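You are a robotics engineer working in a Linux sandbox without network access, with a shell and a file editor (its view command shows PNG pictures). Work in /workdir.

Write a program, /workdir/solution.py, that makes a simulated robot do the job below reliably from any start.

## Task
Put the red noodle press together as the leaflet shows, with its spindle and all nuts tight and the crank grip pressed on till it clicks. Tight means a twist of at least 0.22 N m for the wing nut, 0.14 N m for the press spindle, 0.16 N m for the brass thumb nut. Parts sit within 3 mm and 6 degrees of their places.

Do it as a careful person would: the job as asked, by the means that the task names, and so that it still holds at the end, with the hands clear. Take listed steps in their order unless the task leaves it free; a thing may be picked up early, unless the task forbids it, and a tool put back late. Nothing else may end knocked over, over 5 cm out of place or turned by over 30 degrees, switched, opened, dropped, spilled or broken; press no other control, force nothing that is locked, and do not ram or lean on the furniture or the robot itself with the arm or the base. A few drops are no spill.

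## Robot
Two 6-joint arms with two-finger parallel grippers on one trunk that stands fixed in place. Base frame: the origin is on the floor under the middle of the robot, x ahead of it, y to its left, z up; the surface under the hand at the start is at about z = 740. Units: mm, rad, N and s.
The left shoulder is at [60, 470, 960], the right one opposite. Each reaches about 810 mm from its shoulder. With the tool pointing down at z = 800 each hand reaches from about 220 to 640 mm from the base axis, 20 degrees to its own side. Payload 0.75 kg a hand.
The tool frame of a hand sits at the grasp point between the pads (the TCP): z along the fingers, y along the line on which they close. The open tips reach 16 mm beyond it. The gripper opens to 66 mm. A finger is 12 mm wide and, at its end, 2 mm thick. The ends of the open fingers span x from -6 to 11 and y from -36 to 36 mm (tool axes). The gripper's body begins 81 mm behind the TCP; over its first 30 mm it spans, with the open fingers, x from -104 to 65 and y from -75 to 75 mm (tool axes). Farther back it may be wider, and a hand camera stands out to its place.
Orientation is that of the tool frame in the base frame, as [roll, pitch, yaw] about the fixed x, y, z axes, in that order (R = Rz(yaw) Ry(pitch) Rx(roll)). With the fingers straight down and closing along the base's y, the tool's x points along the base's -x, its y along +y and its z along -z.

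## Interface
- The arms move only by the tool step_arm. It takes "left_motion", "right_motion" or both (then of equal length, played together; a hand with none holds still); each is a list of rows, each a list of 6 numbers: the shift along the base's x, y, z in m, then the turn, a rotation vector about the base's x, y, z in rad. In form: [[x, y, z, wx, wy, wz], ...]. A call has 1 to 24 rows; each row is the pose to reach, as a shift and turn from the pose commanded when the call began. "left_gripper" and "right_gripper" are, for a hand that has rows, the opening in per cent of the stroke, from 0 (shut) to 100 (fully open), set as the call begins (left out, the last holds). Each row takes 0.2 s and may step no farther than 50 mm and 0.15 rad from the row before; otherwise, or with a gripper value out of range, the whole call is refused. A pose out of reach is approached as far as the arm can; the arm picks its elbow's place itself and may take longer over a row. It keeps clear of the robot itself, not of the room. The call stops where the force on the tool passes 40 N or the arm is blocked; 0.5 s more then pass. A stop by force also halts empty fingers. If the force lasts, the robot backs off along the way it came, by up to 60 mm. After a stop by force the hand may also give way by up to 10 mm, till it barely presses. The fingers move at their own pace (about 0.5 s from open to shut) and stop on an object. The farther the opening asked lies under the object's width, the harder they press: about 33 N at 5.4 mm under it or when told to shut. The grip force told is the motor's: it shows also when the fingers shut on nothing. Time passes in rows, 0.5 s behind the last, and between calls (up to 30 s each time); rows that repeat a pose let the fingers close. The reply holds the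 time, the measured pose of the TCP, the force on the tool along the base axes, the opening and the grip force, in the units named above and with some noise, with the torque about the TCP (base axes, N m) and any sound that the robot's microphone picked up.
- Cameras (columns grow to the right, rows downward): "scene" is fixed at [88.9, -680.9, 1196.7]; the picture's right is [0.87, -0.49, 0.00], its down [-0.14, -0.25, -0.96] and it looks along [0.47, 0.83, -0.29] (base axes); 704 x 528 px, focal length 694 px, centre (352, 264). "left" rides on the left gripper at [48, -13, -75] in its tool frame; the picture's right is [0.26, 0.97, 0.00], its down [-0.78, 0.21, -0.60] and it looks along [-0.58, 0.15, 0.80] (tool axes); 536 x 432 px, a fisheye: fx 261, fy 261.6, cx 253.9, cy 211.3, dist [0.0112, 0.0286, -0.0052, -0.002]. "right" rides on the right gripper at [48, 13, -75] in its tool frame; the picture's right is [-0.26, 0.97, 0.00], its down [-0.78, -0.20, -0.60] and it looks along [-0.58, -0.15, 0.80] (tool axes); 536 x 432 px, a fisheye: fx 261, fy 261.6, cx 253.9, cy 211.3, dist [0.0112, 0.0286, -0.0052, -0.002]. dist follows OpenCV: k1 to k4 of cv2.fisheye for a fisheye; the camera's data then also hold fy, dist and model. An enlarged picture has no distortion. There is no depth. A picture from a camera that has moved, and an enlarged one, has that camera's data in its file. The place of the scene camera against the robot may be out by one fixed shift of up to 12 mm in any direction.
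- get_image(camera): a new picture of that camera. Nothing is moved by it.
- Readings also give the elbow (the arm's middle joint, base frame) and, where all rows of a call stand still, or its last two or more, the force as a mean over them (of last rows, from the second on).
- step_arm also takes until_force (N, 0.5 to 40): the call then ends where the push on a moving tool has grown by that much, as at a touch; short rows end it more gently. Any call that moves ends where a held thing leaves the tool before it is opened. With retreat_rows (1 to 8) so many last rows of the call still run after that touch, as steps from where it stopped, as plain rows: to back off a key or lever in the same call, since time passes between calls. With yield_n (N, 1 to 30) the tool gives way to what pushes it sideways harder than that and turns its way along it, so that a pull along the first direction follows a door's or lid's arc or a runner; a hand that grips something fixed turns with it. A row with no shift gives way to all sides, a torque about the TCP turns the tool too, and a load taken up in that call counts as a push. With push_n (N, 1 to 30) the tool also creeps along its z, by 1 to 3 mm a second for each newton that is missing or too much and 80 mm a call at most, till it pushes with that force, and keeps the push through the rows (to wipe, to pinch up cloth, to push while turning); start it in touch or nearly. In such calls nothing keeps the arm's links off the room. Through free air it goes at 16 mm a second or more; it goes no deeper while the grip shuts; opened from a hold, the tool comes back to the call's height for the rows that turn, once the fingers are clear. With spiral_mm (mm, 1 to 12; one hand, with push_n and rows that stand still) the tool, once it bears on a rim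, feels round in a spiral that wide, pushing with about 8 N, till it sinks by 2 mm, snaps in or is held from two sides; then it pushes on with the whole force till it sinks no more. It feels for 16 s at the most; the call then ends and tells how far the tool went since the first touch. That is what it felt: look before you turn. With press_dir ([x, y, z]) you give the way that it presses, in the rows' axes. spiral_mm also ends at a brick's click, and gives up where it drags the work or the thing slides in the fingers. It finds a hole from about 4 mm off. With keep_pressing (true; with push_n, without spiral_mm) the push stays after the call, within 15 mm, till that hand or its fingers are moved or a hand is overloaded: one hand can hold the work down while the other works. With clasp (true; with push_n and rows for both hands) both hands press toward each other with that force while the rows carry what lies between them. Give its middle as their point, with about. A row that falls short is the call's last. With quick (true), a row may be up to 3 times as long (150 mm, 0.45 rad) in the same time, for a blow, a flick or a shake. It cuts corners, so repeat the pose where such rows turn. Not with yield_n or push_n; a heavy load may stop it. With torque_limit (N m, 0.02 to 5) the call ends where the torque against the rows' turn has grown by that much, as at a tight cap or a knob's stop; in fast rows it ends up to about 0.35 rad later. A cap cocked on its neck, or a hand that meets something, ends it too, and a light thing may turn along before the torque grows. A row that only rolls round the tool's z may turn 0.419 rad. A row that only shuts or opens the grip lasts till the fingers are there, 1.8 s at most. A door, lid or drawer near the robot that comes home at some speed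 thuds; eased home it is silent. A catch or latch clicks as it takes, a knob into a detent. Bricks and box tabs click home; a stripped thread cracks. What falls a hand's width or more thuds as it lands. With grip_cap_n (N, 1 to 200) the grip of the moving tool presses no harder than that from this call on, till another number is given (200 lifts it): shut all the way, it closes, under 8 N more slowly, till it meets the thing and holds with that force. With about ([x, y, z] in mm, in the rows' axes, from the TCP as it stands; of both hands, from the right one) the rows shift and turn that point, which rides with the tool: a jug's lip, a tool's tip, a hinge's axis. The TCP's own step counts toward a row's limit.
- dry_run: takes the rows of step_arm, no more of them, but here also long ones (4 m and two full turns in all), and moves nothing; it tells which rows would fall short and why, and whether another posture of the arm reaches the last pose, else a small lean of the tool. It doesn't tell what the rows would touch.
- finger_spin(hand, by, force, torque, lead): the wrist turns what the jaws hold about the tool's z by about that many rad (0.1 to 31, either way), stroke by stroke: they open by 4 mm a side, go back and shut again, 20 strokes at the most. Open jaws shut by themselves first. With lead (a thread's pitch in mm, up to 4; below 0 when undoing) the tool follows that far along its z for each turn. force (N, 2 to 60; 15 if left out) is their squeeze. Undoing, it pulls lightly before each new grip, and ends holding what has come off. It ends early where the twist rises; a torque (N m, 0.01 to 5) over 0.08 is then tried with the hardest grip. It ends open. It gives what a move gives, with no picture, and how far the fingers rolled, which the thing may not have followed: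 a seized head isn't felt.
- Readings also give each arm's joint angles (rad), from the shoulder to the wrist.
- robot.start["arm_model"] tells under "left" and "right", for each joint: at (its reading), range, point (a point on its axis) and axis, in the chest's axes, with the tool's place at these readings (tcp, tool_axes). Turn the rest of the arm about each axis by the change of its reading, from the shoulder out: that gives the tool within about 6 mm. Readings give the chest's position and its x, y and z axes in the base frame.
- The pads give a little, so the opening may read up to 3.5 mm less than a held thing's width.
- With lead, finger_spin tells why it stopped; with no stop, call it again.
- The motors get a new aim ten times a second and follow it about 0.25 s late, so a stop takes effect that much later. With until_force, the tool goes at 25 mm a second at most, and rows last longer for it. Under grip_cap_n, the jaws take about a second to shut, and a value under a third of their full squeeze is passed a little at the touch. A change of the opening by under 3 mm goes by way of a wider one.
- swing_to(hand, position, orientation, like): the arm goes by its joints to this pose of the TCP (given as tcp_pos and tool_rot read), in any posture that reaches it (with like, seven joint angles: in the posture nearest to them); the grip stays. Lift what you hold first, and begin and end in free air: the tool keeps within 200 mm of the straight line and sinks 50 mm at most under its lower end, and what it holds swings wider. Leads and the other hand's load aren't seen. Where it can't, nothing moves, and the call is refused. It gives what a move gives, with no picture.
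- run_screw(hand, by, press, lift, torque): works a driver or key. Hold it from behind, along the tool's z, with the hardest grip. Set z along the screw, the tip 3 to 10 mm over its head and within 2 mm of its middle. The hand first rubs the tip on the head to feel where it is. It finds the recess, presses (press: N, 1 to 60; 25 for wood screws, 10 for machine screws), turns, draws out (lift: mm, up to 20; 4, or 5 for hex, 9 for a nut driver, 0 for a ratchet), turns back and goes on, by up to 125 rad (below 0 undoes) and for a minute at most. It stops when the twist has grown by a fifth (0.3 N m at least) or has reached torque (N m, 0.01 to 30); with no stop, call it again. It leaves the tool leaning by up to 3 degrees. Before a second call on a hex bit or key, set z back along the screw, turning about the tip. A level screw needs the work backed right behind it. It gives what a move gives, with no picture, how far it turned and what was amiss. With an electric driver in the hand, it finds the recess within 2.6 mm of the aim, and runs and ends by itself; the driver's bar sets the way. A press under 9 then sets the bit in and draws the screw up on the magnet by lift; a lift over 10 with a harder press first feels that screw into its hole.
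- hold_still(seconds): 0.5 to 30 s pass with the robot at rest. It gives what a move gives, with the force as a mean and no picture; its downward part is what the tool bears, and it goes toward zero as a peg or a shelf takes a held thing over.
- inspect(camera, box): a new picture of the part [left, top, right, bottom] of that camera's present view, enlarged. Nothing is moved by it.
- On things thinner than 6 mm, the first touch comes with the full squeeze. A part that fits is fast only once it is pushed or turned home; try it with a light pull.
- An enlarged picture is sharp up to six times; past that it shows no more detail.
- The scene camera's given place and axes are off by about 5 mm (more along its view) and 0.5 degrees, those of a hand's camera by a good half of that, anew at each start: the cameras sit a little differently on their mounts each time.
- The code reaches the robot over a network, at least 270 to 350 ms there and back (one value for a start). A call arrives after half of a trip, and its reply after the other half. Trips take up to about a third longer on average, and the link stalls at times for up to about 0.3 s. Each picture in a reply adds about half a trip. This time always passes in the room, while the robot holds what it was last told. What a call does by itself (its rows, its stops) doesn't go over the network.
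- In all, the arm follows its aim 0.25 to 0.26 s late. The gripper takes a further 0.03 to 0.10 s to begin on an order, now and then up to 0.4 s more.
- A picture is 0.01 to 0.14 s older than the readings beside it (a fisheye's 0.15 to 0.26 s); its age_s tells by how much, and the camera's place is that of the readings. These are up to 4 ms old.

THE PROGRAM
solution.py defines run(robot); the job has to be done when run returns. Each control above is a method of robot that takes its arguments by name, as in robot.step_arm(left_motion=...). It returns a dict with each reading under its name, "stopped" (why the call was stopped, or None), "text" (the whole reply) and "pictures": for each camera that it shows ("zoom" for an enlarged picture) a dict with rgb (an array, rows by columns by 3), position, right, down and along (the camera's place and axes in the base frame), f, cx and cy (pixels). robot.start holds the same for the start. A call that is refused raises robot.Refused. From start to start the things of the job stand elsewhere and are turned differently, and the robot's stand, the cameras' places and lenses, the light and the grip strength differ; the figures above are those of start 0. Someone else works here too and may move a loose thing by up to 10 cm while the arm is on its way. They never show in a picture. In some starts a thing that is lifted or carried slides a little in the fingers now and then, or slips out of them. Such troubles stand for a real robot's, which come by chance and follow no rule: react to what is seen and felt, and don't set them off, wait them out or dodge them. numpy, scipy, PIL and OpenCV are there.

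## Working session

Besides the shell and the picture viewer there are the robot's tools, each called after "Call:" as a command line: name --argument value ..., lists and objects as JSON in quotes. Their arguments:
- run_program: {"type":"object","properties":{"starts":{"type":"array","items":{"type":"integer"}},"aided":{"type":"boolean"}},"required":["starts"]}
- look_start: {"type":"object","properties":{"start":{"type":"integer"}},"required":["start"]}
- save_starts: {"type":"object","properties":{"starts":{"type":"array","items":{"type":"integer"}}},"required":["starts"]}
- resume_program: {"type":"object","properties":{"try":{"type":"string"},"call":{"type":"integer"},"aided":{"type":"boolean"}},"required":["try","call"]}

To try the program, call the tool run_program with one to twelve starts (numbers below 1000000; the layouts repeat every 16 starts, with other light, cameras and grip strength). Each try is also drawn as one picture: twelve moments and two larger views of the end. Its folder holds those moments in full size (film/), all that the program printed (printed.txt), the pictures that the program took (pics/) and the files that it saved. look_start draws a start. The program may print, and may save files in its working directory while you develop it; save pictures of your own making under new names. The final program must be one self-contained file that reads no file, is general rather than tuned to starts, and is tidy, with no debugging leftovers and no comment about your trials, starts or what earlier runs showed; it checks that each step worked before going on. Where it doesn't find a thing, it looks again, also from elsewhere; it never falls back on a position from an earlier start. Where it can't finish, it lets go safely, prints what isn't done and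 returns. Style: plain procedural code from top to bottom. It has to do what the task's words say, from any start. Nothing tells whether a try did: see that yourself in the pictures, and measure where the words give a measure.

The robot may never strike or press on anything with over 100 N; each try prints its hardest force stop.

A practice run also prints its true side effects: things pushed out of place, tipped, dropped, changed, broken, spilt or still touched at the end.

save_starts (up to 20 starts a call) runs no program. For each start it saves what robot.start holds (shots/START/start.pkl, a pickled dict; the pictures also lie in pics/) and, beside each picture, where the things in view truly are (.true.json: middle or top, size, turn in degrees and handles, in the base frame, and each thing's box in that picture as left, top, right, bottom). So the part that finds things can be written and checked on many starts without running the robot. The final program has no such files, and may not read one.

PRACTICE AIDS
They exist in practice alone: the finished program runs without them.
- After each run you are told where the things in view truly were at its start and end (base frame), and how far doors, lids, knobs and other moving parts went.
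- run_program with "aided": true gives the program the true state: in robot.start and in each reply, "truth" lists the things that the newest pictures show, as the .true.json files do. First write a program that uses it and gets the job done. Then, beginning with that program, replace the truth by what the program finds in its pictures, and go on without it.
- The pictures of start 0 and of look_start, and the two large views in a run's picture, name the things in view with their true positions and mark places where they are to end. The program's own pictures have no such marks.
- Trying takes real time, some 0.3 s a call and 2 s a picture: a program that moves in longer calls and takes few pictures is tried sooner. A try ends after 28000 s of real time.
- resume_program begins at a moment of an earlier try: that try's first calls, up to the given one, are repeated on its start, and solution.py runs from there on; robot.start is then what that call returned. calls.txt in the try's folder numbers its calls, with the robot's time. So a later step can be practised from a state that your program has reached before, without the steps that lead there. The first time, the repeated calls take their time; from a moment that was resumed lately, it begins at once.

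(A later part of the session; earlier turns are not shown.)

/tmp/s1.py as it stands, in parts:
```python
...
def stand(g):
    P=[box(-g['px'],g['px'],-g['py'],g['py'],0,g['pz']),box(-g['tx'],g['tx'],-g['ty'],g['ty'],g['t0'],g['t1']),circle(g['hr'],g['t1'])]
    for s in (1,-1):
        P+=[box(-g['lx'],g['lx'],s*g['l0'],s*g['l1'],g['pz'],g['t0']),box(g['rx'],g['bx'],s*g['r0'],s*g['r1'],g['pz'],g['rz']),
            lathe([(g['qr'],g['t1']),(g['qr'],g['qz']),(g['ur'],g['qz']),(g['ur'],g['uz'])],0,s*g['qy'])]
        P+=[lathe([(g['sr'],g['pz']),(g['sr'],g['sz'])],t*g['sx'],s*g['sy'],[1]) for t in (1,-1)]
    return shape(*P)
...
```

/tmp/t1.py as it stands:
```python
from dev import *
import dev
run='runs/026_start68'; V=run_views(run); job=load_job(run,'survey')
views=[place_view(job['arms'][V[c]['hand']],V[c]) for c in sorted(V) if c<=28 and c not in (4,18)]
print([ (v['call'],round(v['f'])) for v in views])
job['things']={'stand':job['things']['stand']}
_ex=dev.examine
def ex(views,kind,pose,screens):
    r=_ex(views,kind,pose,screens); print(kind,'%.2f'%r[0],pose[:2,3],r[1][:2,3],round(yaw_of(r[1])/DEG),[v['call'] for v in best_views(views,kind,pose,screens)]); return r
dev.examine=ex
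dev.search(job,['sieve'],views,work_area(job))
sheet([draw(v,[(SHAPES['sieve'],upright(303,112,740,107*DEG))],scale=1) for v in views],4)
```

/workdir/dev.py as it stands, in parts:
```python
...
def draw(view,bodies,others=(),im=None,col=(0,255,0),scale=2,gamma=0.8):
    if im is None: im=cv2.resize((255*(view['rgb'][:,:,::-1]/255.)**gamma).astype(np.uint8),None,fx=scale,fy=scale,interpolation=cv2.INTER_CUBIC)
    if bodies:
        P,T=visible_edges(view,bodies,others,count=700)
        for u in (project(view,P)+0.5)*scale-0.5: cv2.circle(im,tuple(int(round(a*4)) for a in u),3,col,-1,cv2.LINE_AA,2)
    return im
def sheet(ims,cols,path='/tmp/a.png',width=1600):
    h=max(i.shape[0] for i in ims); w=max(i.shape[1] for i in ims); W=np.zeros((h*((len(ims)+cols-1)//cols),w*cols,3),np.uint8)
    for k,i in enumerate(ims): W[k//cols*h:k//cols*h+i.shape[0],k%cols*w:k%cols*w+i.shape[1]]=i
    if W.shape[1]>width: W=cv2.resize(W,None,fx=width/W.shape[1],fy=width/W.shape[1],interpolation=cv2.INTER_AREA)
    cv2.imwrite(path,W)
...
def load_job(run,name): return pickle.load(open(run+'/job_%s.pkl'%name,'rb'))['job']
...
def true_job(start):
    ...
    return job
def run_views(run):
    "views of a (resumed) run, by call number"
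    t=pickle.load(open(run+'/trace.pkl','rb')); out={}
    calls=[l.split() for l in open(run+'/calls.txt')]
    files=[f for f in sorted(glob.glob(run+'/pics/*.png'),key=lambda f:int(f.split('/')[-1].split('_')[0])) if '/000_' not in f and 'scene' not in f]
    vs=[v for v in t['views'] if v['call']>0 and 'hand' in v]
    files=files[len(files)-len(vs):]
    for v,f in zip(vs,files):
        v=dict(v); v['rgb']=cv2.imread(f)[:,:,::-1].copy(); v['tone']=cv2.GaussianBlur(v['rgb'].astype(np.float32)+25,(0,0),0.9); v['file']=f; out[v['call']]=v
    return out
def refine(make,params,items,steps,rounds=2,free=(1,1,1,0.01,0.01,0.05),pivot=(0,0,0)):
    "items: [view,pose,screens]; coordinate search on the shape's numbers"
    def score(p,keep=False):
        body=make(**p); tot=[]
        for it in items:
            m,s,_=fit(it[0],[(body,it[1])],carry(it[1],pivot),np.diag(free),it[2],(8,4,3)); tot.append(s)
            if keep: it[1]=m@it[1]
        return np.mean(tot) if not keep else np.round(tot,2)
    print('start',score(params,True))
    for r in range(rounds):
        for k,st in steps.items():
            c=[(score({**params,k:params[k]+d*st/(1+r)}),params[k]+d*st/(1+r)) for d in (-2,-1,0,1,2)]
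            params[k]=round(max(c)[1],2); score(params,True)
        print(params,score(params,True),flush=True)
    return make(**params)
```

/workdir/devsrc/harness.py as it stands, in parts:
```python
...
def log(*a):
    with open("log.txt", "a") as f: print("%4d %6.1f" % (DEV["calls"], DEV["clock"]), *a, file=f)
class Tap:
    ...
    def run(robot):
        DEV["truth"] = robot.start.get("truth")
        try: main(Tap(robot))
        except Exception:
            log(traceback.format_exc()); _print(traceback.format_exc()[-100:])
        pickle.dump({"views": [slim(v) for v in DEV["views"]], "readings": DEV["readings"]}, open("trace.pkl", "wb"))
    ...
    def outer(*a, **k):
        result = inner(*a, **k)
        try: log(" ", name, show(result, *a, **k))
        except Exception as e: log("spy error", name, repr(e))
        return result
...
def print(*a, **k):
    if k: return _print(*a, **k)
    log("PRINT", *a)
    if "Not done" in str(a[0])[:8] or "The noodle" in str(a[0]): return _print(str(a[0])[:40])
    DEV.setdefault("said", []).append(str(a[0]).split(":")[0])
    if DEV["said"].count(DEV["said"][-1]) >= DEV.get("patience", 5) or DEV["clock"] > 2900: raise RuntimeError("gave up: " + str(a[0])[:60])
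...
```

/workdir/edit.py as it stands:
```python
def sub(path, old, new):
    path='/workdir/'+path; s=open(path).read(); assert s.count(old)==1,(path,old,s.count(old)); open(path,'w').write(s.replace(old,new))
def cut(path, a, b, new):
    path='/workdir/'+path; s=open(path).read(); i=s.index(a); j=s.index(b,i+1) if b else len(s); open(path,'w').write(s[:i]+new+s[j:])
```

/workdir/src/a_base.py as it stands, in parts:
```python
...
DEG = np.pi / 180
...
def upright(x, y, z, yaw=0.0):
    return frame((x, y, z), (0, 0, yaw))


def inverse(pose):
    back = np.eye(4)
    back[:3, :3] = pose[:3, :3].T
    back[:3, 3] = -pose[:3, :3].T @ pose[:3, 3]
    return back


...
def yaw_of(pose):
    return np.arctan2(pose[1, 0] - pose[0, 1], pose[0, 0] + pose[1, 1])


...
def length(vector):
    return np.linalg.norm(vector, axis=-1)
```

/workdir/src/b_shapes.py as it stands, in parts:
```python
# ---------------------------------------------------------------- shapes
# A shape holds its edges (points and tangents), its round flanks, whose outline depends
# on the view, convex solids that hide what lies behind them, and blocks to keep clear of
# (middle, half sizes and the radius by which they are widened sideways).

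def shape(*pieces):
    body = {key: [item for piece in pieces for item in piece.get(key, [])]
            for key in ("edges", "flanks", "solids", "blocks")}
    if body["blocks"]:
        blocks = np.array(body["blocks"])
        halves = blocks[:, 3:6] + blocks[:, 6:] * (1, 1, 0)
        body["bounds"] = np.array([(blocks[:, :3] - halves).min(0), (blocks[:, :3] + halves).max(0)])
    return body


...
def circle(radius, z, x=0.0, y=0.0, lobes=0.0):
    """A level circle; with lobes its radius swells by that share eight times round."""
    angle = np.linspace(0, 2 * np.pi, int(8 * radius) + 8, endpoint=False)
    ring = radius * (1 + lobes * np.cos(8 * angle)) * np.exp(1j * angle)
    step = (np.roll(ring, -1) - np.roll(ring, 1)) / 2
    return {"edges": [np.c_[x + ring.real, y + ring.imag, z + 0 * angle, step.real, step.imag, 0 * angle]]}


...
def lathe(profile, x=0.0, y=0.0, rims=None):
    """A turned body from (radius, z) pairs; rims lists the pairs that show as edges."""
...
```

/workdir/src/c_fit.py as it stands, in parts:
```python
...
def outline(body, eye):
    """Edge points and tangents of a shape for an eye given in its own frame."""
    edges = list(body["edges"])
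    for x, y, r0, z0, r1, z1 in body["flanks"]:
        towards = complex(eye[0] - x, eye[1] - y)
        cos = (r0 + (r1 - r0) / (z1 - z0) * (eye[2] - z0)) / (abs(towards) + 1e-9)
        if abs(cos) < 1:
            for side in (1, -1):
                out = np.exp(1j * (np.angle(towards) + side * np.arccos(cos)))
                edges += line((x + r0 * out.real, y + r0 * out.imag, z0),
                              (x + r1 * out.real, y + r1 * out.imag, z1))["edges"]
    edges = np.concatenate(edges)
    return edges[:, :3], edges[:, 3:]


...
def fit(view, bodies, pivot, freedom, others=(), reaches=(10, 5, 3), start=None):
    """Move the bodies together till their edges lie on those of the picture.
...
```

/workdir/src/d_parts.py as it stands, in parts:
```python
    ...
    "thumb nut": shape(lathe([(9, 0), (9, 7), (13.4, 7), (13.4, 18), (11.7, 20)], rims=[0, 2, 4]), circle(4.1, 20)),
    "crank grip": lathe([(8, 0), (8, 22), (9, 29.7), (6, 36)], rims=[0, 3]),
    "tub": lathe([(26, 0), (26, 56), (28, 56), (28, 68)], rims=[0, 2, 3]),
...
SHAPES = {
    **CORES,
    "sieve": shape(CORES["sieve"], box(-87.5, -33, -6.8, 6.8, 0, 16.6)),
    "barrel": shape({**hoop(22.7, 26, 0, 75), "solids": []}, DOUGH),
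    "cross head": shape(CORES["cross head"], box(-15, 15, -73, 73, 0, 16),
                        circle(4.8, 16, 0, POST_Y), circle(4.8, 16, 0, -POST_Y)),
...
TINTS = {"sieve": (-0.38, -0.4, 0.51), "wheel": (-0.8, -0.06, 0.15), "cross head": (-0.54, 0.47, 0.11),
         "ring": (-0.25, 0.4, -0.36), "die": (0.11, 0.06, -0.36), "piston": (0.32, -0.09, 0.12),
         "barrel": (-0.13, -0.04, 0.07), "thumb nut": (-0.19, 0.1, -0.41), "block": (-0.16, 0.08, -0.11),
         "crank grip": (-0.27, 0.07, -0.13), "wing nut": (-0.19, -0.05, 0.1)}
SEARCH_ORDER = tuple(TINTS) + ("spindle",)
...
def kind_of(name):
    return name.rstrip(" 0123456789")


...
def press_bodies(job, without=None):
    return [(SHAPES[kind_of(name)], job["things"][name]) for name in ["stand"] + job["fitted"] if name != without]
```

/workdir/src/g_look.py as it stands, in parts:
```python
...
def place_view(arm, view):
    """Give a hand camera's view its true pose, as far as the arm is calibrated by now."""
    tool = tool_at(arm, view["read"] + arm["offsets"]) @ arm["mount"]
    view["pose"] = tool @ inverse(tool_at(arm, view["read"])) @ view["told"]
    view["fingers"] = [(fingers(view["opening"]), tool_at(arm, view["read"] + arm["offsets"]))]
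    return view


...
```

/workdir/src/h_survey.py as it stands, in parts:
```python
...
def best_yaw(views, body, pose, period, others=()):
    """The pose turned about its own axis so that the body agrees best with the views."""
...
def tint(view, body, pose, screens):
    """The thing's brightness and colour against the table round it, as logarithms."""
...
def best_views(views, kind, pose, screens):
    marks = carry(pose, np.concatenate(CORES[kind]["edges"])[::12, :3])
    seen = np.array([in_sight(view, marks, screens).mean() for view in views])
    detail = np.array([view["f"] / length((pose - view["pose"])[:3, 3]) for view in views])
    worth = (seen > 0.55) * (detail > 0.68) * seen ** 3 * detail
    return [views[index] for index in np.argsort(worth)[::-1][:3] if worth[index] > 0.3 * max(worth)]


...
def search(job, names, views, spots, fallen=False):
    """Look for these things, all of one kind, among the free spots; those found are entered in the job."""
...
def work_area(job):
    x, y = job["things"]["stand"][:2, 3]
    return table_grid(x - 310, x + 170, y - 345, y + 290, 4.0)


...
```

View /tmp/a.png

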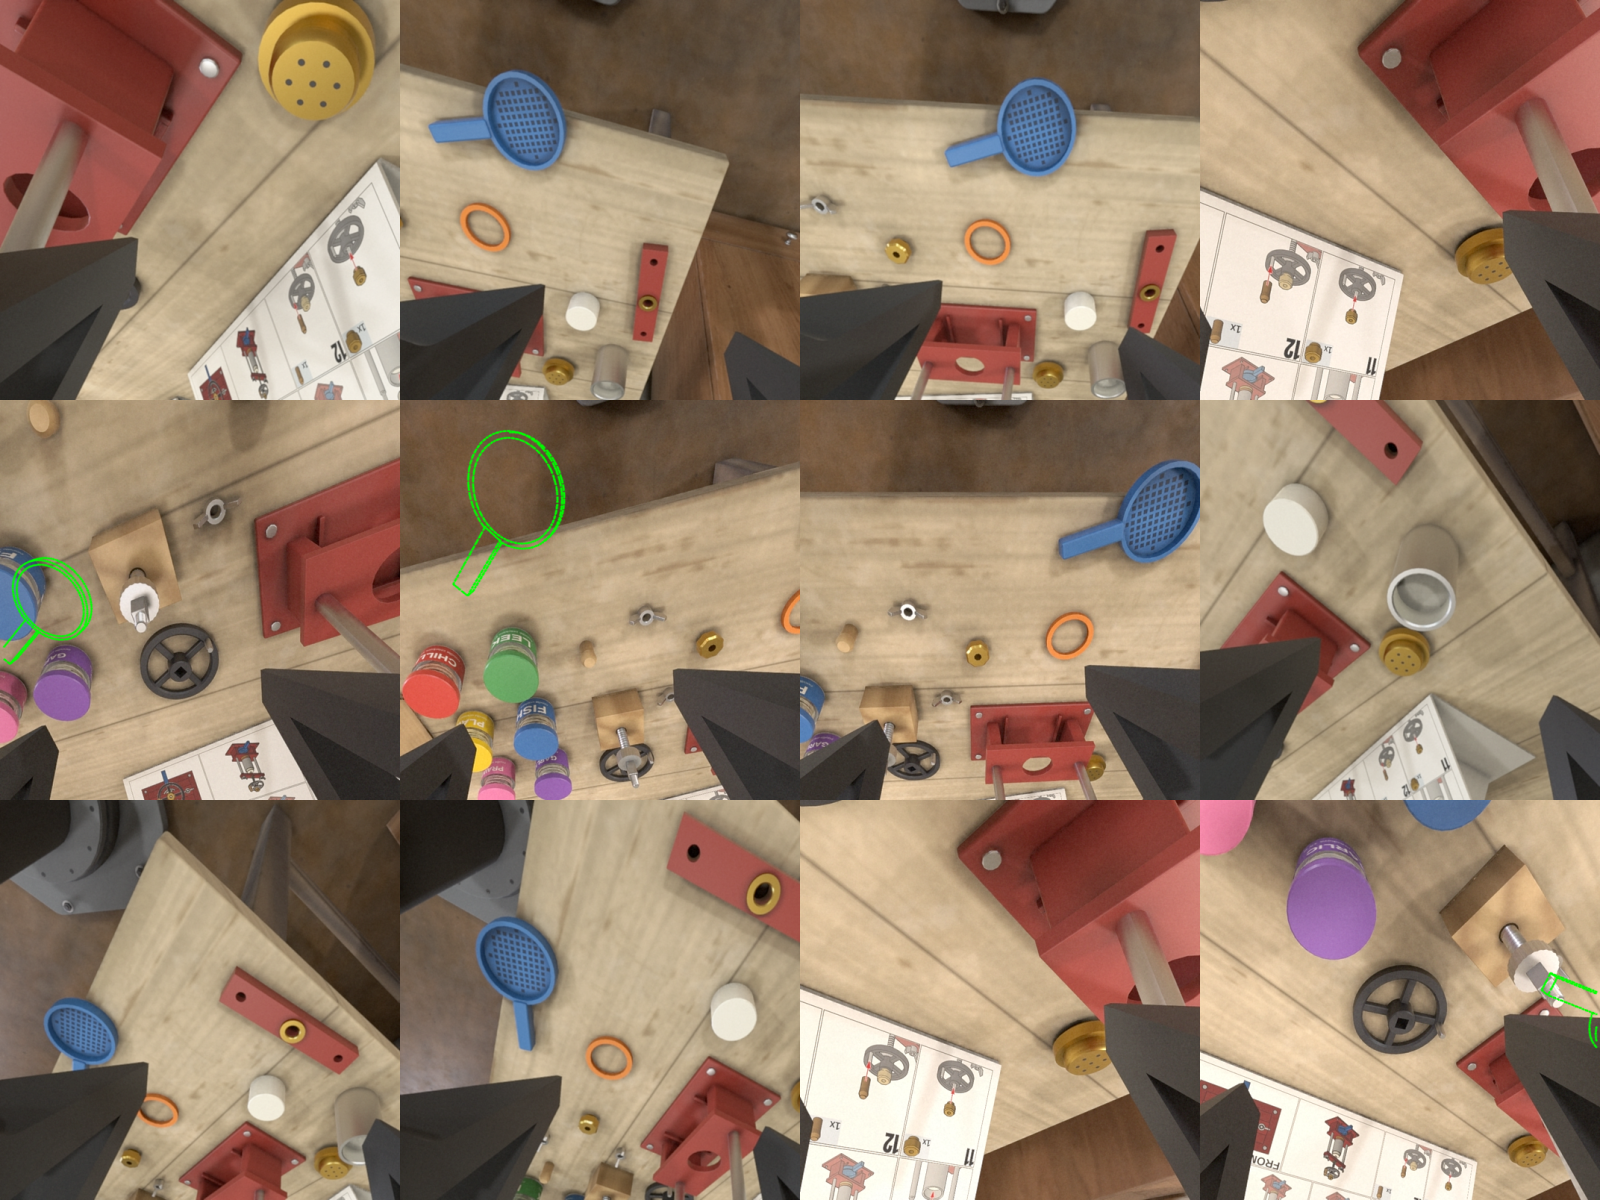

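```bash
cd /workdir && python3 - <<'E'
from edit import *
cut('dev.py','def run_views(run):','def refine(','''def run_views(run,lo=0,hi=10**9):
    "views of a (resumed) run, by call number"
    t=pickle.load(open(run+'/trace.pkl','rb')); out={}
    files=[f for f in sorted(glob.glob(run+'/pics/*.json'),key=lambda f:int(f.split('/')[-1].split('_')[0])) if '/000_' not in f and 'scene' not in f and 'true' not in f]
    meta=[json.load(open(f)) for f in files]; k=0
    for v in [v for v in t['views'] if v['call']>0 and 'hand' in v]:
        while not (abs(meta[k]['f']-v['f'])<0.2 and abs(meta[k]['cx']-v['cx'])<0.2 and length(np.array(meta[k]['position'])-v['position'])<0.3): k+=1
        f=files[k][:-5]+'.png'; k+=1
        if lo<=v['call']<=hi:
            v=dict(v); v['rgb']=cv2.imread(f)[:,:,::-1].copy(); v['tone']=cv2.GaussianBlur(v['rgb'].astype(np.float32)+25,(0,0),0.9); v['file']=f; out[v['call']]=v
    return out
''')
E
sed -i 's/^sheet.*//' /tmp/t1.py; cat >> /tmp/t1.py <<'E'
p=upright(303,112,740,107*DEG)
for v in dev.best_views(views,'sieve',p,[]):
    m,s,_=fit(v,[(SHAPES['sieve'],p)],p[:3,3],np.diag([3,3,1.5,0,0,0.08])[[0,1,2,5]],v['fingers'],(14,9,5,3)); print(v['call'],s,tint(v,SHAPES['sieve'],m@p,[]),TINTS['sieve'])
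E
python3 - < /tmp/t1.py
```

```text
[(3, 534), (6, 499), (8, 584), (10, 423), (12, 447), (14, 509), (17, 549), (20, 503), (22, 595), (24, 426), (26, 450), (28, 528)]
sieve 0.42 [302.98 110.64] [303.68 110.41] 103 [14, 12]
sieve 0.01 [ 606.98 -145.36] [ 609.53 -145.86] 108 [24, 3, 6]
sieve -0.16 [ 402.98 -273.36] [ 401.65 -270.44] -161 [26]
sieve -0.59 [642.98 146.64] [642.37 145.66] 53 [3, 6, 10]
sieve -0.16 [ 602.98 -277.36] [ 602.78 -276.24] 110 [24]
sieve -0.30 [414.98  58.64] [415.81  59.15] -97 [14, 28]
sieve -0.07 [ 614.98 -165.36] [ 614.39 -164.73] -148 [24, 8, 3]
14 0.6804715737530234 [-0.47 -0.43  0.52] (-0.38, -0.4, 0.51)
12 0.7277319583575936 [-0.48 -0.42  0.52] (-0.38, -0.4, 0.51)
```

```bash
cd /workdir && cat >> /tmp/t1.py <<'E'
vs=dev.best_views(views,'sieve',p,[]); scr=press_bodies(job)
p0=best_yaw(vs[:2],SHAPES['sieve'],upright(302.98,110.64,740),2*np.pi,scr); print(yaw_of(p0)/DEG)
ims=[]
for v in vs:
    widest=int(7*v['f']/length(p0[:3,3]-v['pose'][:3,3]))
    m,s,_=fit(v,[(SHAPES['sieve'],p0)],p0[:3,3],np.diag([2.5,2.5,1.5,0,0,0.08])[[0,1,2,5]],v['fingers']+scr,(widest,9,5,3) if widest>12 else (9,5,3)); print(widest,s,tint(v,SHAPES['sieve'],m@p0,scr),yaw_of(m@p0)/DEG)
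    ims.append(draw(v,[(SHAPES['sieve'],m@p0)],scale=1.5))
sheet(ims,2)
E
python3 - < /tmp/t1.py | tail -3
```

```text
104.45447328996994
9 0.3596118732797267 [-0.48 -0.42  0.51] 103.43001224801866
7 0.4394127651266829 [-0.48 -0.41  0.51] 102.90627386144375
```

```bash
cd /workdir && nproc && python3 - <<'E'
from edit import *
sub('src/b_shapes.py','''for key in ("edges", "flanks", "solids", "blocks")}''','''for key in ("edges", "flanks", "bulges", "solids", "blocks")}''')
sub('src/b_shapes.py','''# A shape holds its edges (points and tangents), its round flanks, whose outline depends
# on the view, convex solids that hide what lies behind them, and blocks to keep clear of
# (middle, half sizes and the radius by which they are widened sideways).''','''# A shape holds its edges (points and tangents), its round flanks and bulges, whose outline
# depends on the view, convex solids that hide what lies behind them, and blocks to keep
# clear of (middle, half sizes and the radius by which they are widened sideways).''')
sub('src/c_fit.py','''    edges = np.concatenate(edges)
''','''    for radius, z, flares in body["bulges"]:
        ring = circle(radius, z)["edges"][0]
        sight = eye - ring[:, :3]
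        below, above = (ring[:, :2] * sight[:, :2]).sum(1) / radius > np.outer(flares, sight[:, 2])
        edges.append(ring[below != above])
    edges = np.concatenate(edges)
''')
sub('src/d_parts.py','''    "crank grip": lathe([(8, 0), (8, 22), (9, 29.7), (6, 36)], rims=[0, 3]),''','''    "crank grip": shape(lathe([(8, 0), (8, 22), (9, 29.7), (6, 36)], rims=[0, 3]), {"bulges": [(9, 29.7, (0.13, -0.48))]}),''')
E
cat > bench.py <<'E'
"survey benchmark: true quality vs best phantom per kind"
import os; os.environ['OMP_NUM_THREADS']='1'; os.environ['OPENBLAS_NUM_THREADS']='1'
import dev
from dev import *
from multiprocessing import Pool
cv2.setNumThreads(1)
def one(run):
    s=int(run.split('start')[1]); job=load_job(run,'survey'); job['misses']=[]
    V=run_views(run,0,28); fing=[int(l.split()[0]) for l in open(run+'/log.txt') if 'sight_fingers' in l]
    if run>'runs/026': fing=[4,18]
    views=[place_view(job['arms'][V[c]['hand']],V[c]) for c in sorted(V) if c not in fing]
    T=true_job(s)['things']; stand=job['things']['stand']; G=stand@inverse(T['stand'])
    job['things']={'stand':stand}; out={}; t0=time.process_time()
    ex=dev.examine
    for kind in SEARCH_ORDER[:-1]:
        names=[n for n in T if kind_of(n)==kind]; res=[]
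        def spy(*a): r=ex(*a); res.append(r); return r
        dev.examine=spy; dev.search(job,names,views,work_area(job)); dev.examine=ex
        true=[max([q for q,p in res if length((p-G@T[n])[:2,3])<10],default=0) for n in names]
        false=max([q for q,p in res if min(length((p-G@T[n])[:2,3]) for n in names)>=16],default=0)
        for n in names: job['things'][n]=G@T[n]
        out[kind]=(min(true),false)
    return s,out,time.process_time()-t0
if __name__=='__main__':
    runs=sorted(r for p in (sys.argv[1:] or ['022','025','026']) for r in glob.glob('runs/%s_*'%p))
    with Pool(os.cpu_count()) as pool: R=pool.map(one,runs)
    print('   ',*['%-9s'%k[:8] for k in SEARCH_ORDER[:-1]])
    for s,o,t in R: print('%3d'%s,*['%3d/%3d%s '%(100*a,100*b,'!' if a<0.5 or b>0.42 else ' ') for a,b in o.values()],'%.0fs'%t)
E
time python3 bench.py
```

```text
2
    sieve     wheel     cross he  ring      die       piston    barrel    thumb nu  block     crank gr  wing nut 
 33  75/ 16    66/ 31    63/ -2    64/ 22    68/  4    77/ 25    60/ 19    62/ -2    55/ 31    69/ 37    61/ 36   29s
 36  44/ -2!   68/ 32    74/ 10    73/ 31    63/ -3    73/ 13    60/ 25    70/  3    56/ 29    58/ 35    47/ 31!  28s
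 38  71/ 17    67/ 29    70/  3    71/ 12    56/  8    73/ 23    62/ 10    67/  0    62/ 36    67/ 38    52/ 32   27s
 43  66/ 13    65/ 27    60/ 12    22/ 33!   70/  5    78/ 26    52/ 34    67/  0    52/ 32    60/ 36    59/ 30   29s
 46  75/ 11    68/ 26    74/ 27    75/ 17    57/  4    73/ 29    59/ 16    70/ -1    52/ 36    60/ 38    58/ 28   27s
 47  76/ -6    66/ 26    76/ 49!   77/ 30    51/ 23    72/ 25    57/-19    72/  0    60/ 38    68/ 44!   55/ 40   28s
 48  69/ 20    70/ 23    74/ 21    79/ 31    72/  6    78/ 33    63/ 22    69/  4    61/ 22    65/ 32    41/ 28!  28s
 49  72/ 19    69/ 21    62/ 22    63/ 13    70/  2    75/ 14    59/ 21    59/ -3    58/ 27    68/ 42!   45/ 32!  30s
 50  78/ -4    68/  4    64/  4    78/ 15    64/  0    69/ 23    58/ 24    72/  3    47/ 34!   71/ 42!   49/ 23!  28s
 51  78/  5    69/  8    76/ 31    78/ 19    73/  6    70/ 40    69/  0    74/ -5    59/ 28    67/ 31    56/ 28   29s
 53  68/ 14    69/  5    74/ 16    77/ 24    67/  1    72/ 16    56/  2    66/ -2    50/ 31    70/ 34    53/ 23   29s
 54  78/ 11    66/  1    69/-12    71/ 25    73/  7    71/ 12    66/ 10    61/ -3    51/ 30    70/ 37    56/ 28   29s
 58  79/ 11    68/ 30    72/ 25    72/ 26    71/  6    73/ 31    55/ 22    75/  5    53/ 31     0/ 39!   38/ 20!  28s
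 63  77/  7    66/ 29    73/ 46!   76/ 30    49/ 31!   73/ 28    60/  2    72/ -4    57/ 24    65/ 40    51/ 35   30s
 65  64/ 14    68/ 26    67/ 21    68/ 18    71/  7    76/ 23    62/  7    70/  7    57/ 33    74/ 32    62/ 33   29s
 68  41/  0!   66/ 31    69/  6    64/ 21    55/ -4    73/ 21    64/ 35    72/  6    60/ 29    61/ 51!   44/ 26!  30s
 73  74/ 11    69/  7    77/ 21    76/ 36    72/ 26    76/ 16    58/ 23    61/  1    56/-32    64/ 41    58/ 32   30s
 76  71/ -1    68/ 31    76/ -7    82/ 20    71/ -1    71/ 16    56/  9    72/ -4    51/ 29    73/ 48!   62/ 36   30s
 78  76/ 12    71/  4    78/ 21    76/ 23    71/  5    72/ 30    62/ 17    72/ -3    55/ 34    61/ 28    44/ 38!  29s
real	4m54.491s
user	9m11.989s
sys	0m0.675s
```

```bash
cd /workdir; ls; wc -l src/*.py devsrc/*.py
```

```text
bench.py
build.sh
dev.py
devsrc
dry.py
edit.py
mont.py
pics
plan_view.py
runs
shots
solution.py
src
start0
summ.sh
    73 src/a_base.py
    68 src/b_shapes.py
   187 src/c_fit.py
    96 src/d_parts.py
   153 src/e_arm.py
   210 src/f_move.py
   121 src/g_look.py
   265 src/h_survey.py
   198 src/i_plan.py
   245 src/j_handle.py
   161 src/k_screw.py
    26 src/kin0.py
   182 src/l_rake.py
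   139 src/m_job.py
    53 devsrc/drop.py
     8 devsrc/full.py
   131 devsrc/harness.py
    19 devsrc/m1.py
    15 devsrc/m2.py
    32 devsrc/m3.py
    32 devsrc/m4.py
    37 devsrc/m5.py
    46 devsrc/m6.py
    24 devsrc/m7.py
    12 devsrc/res.py
  2533 total
```

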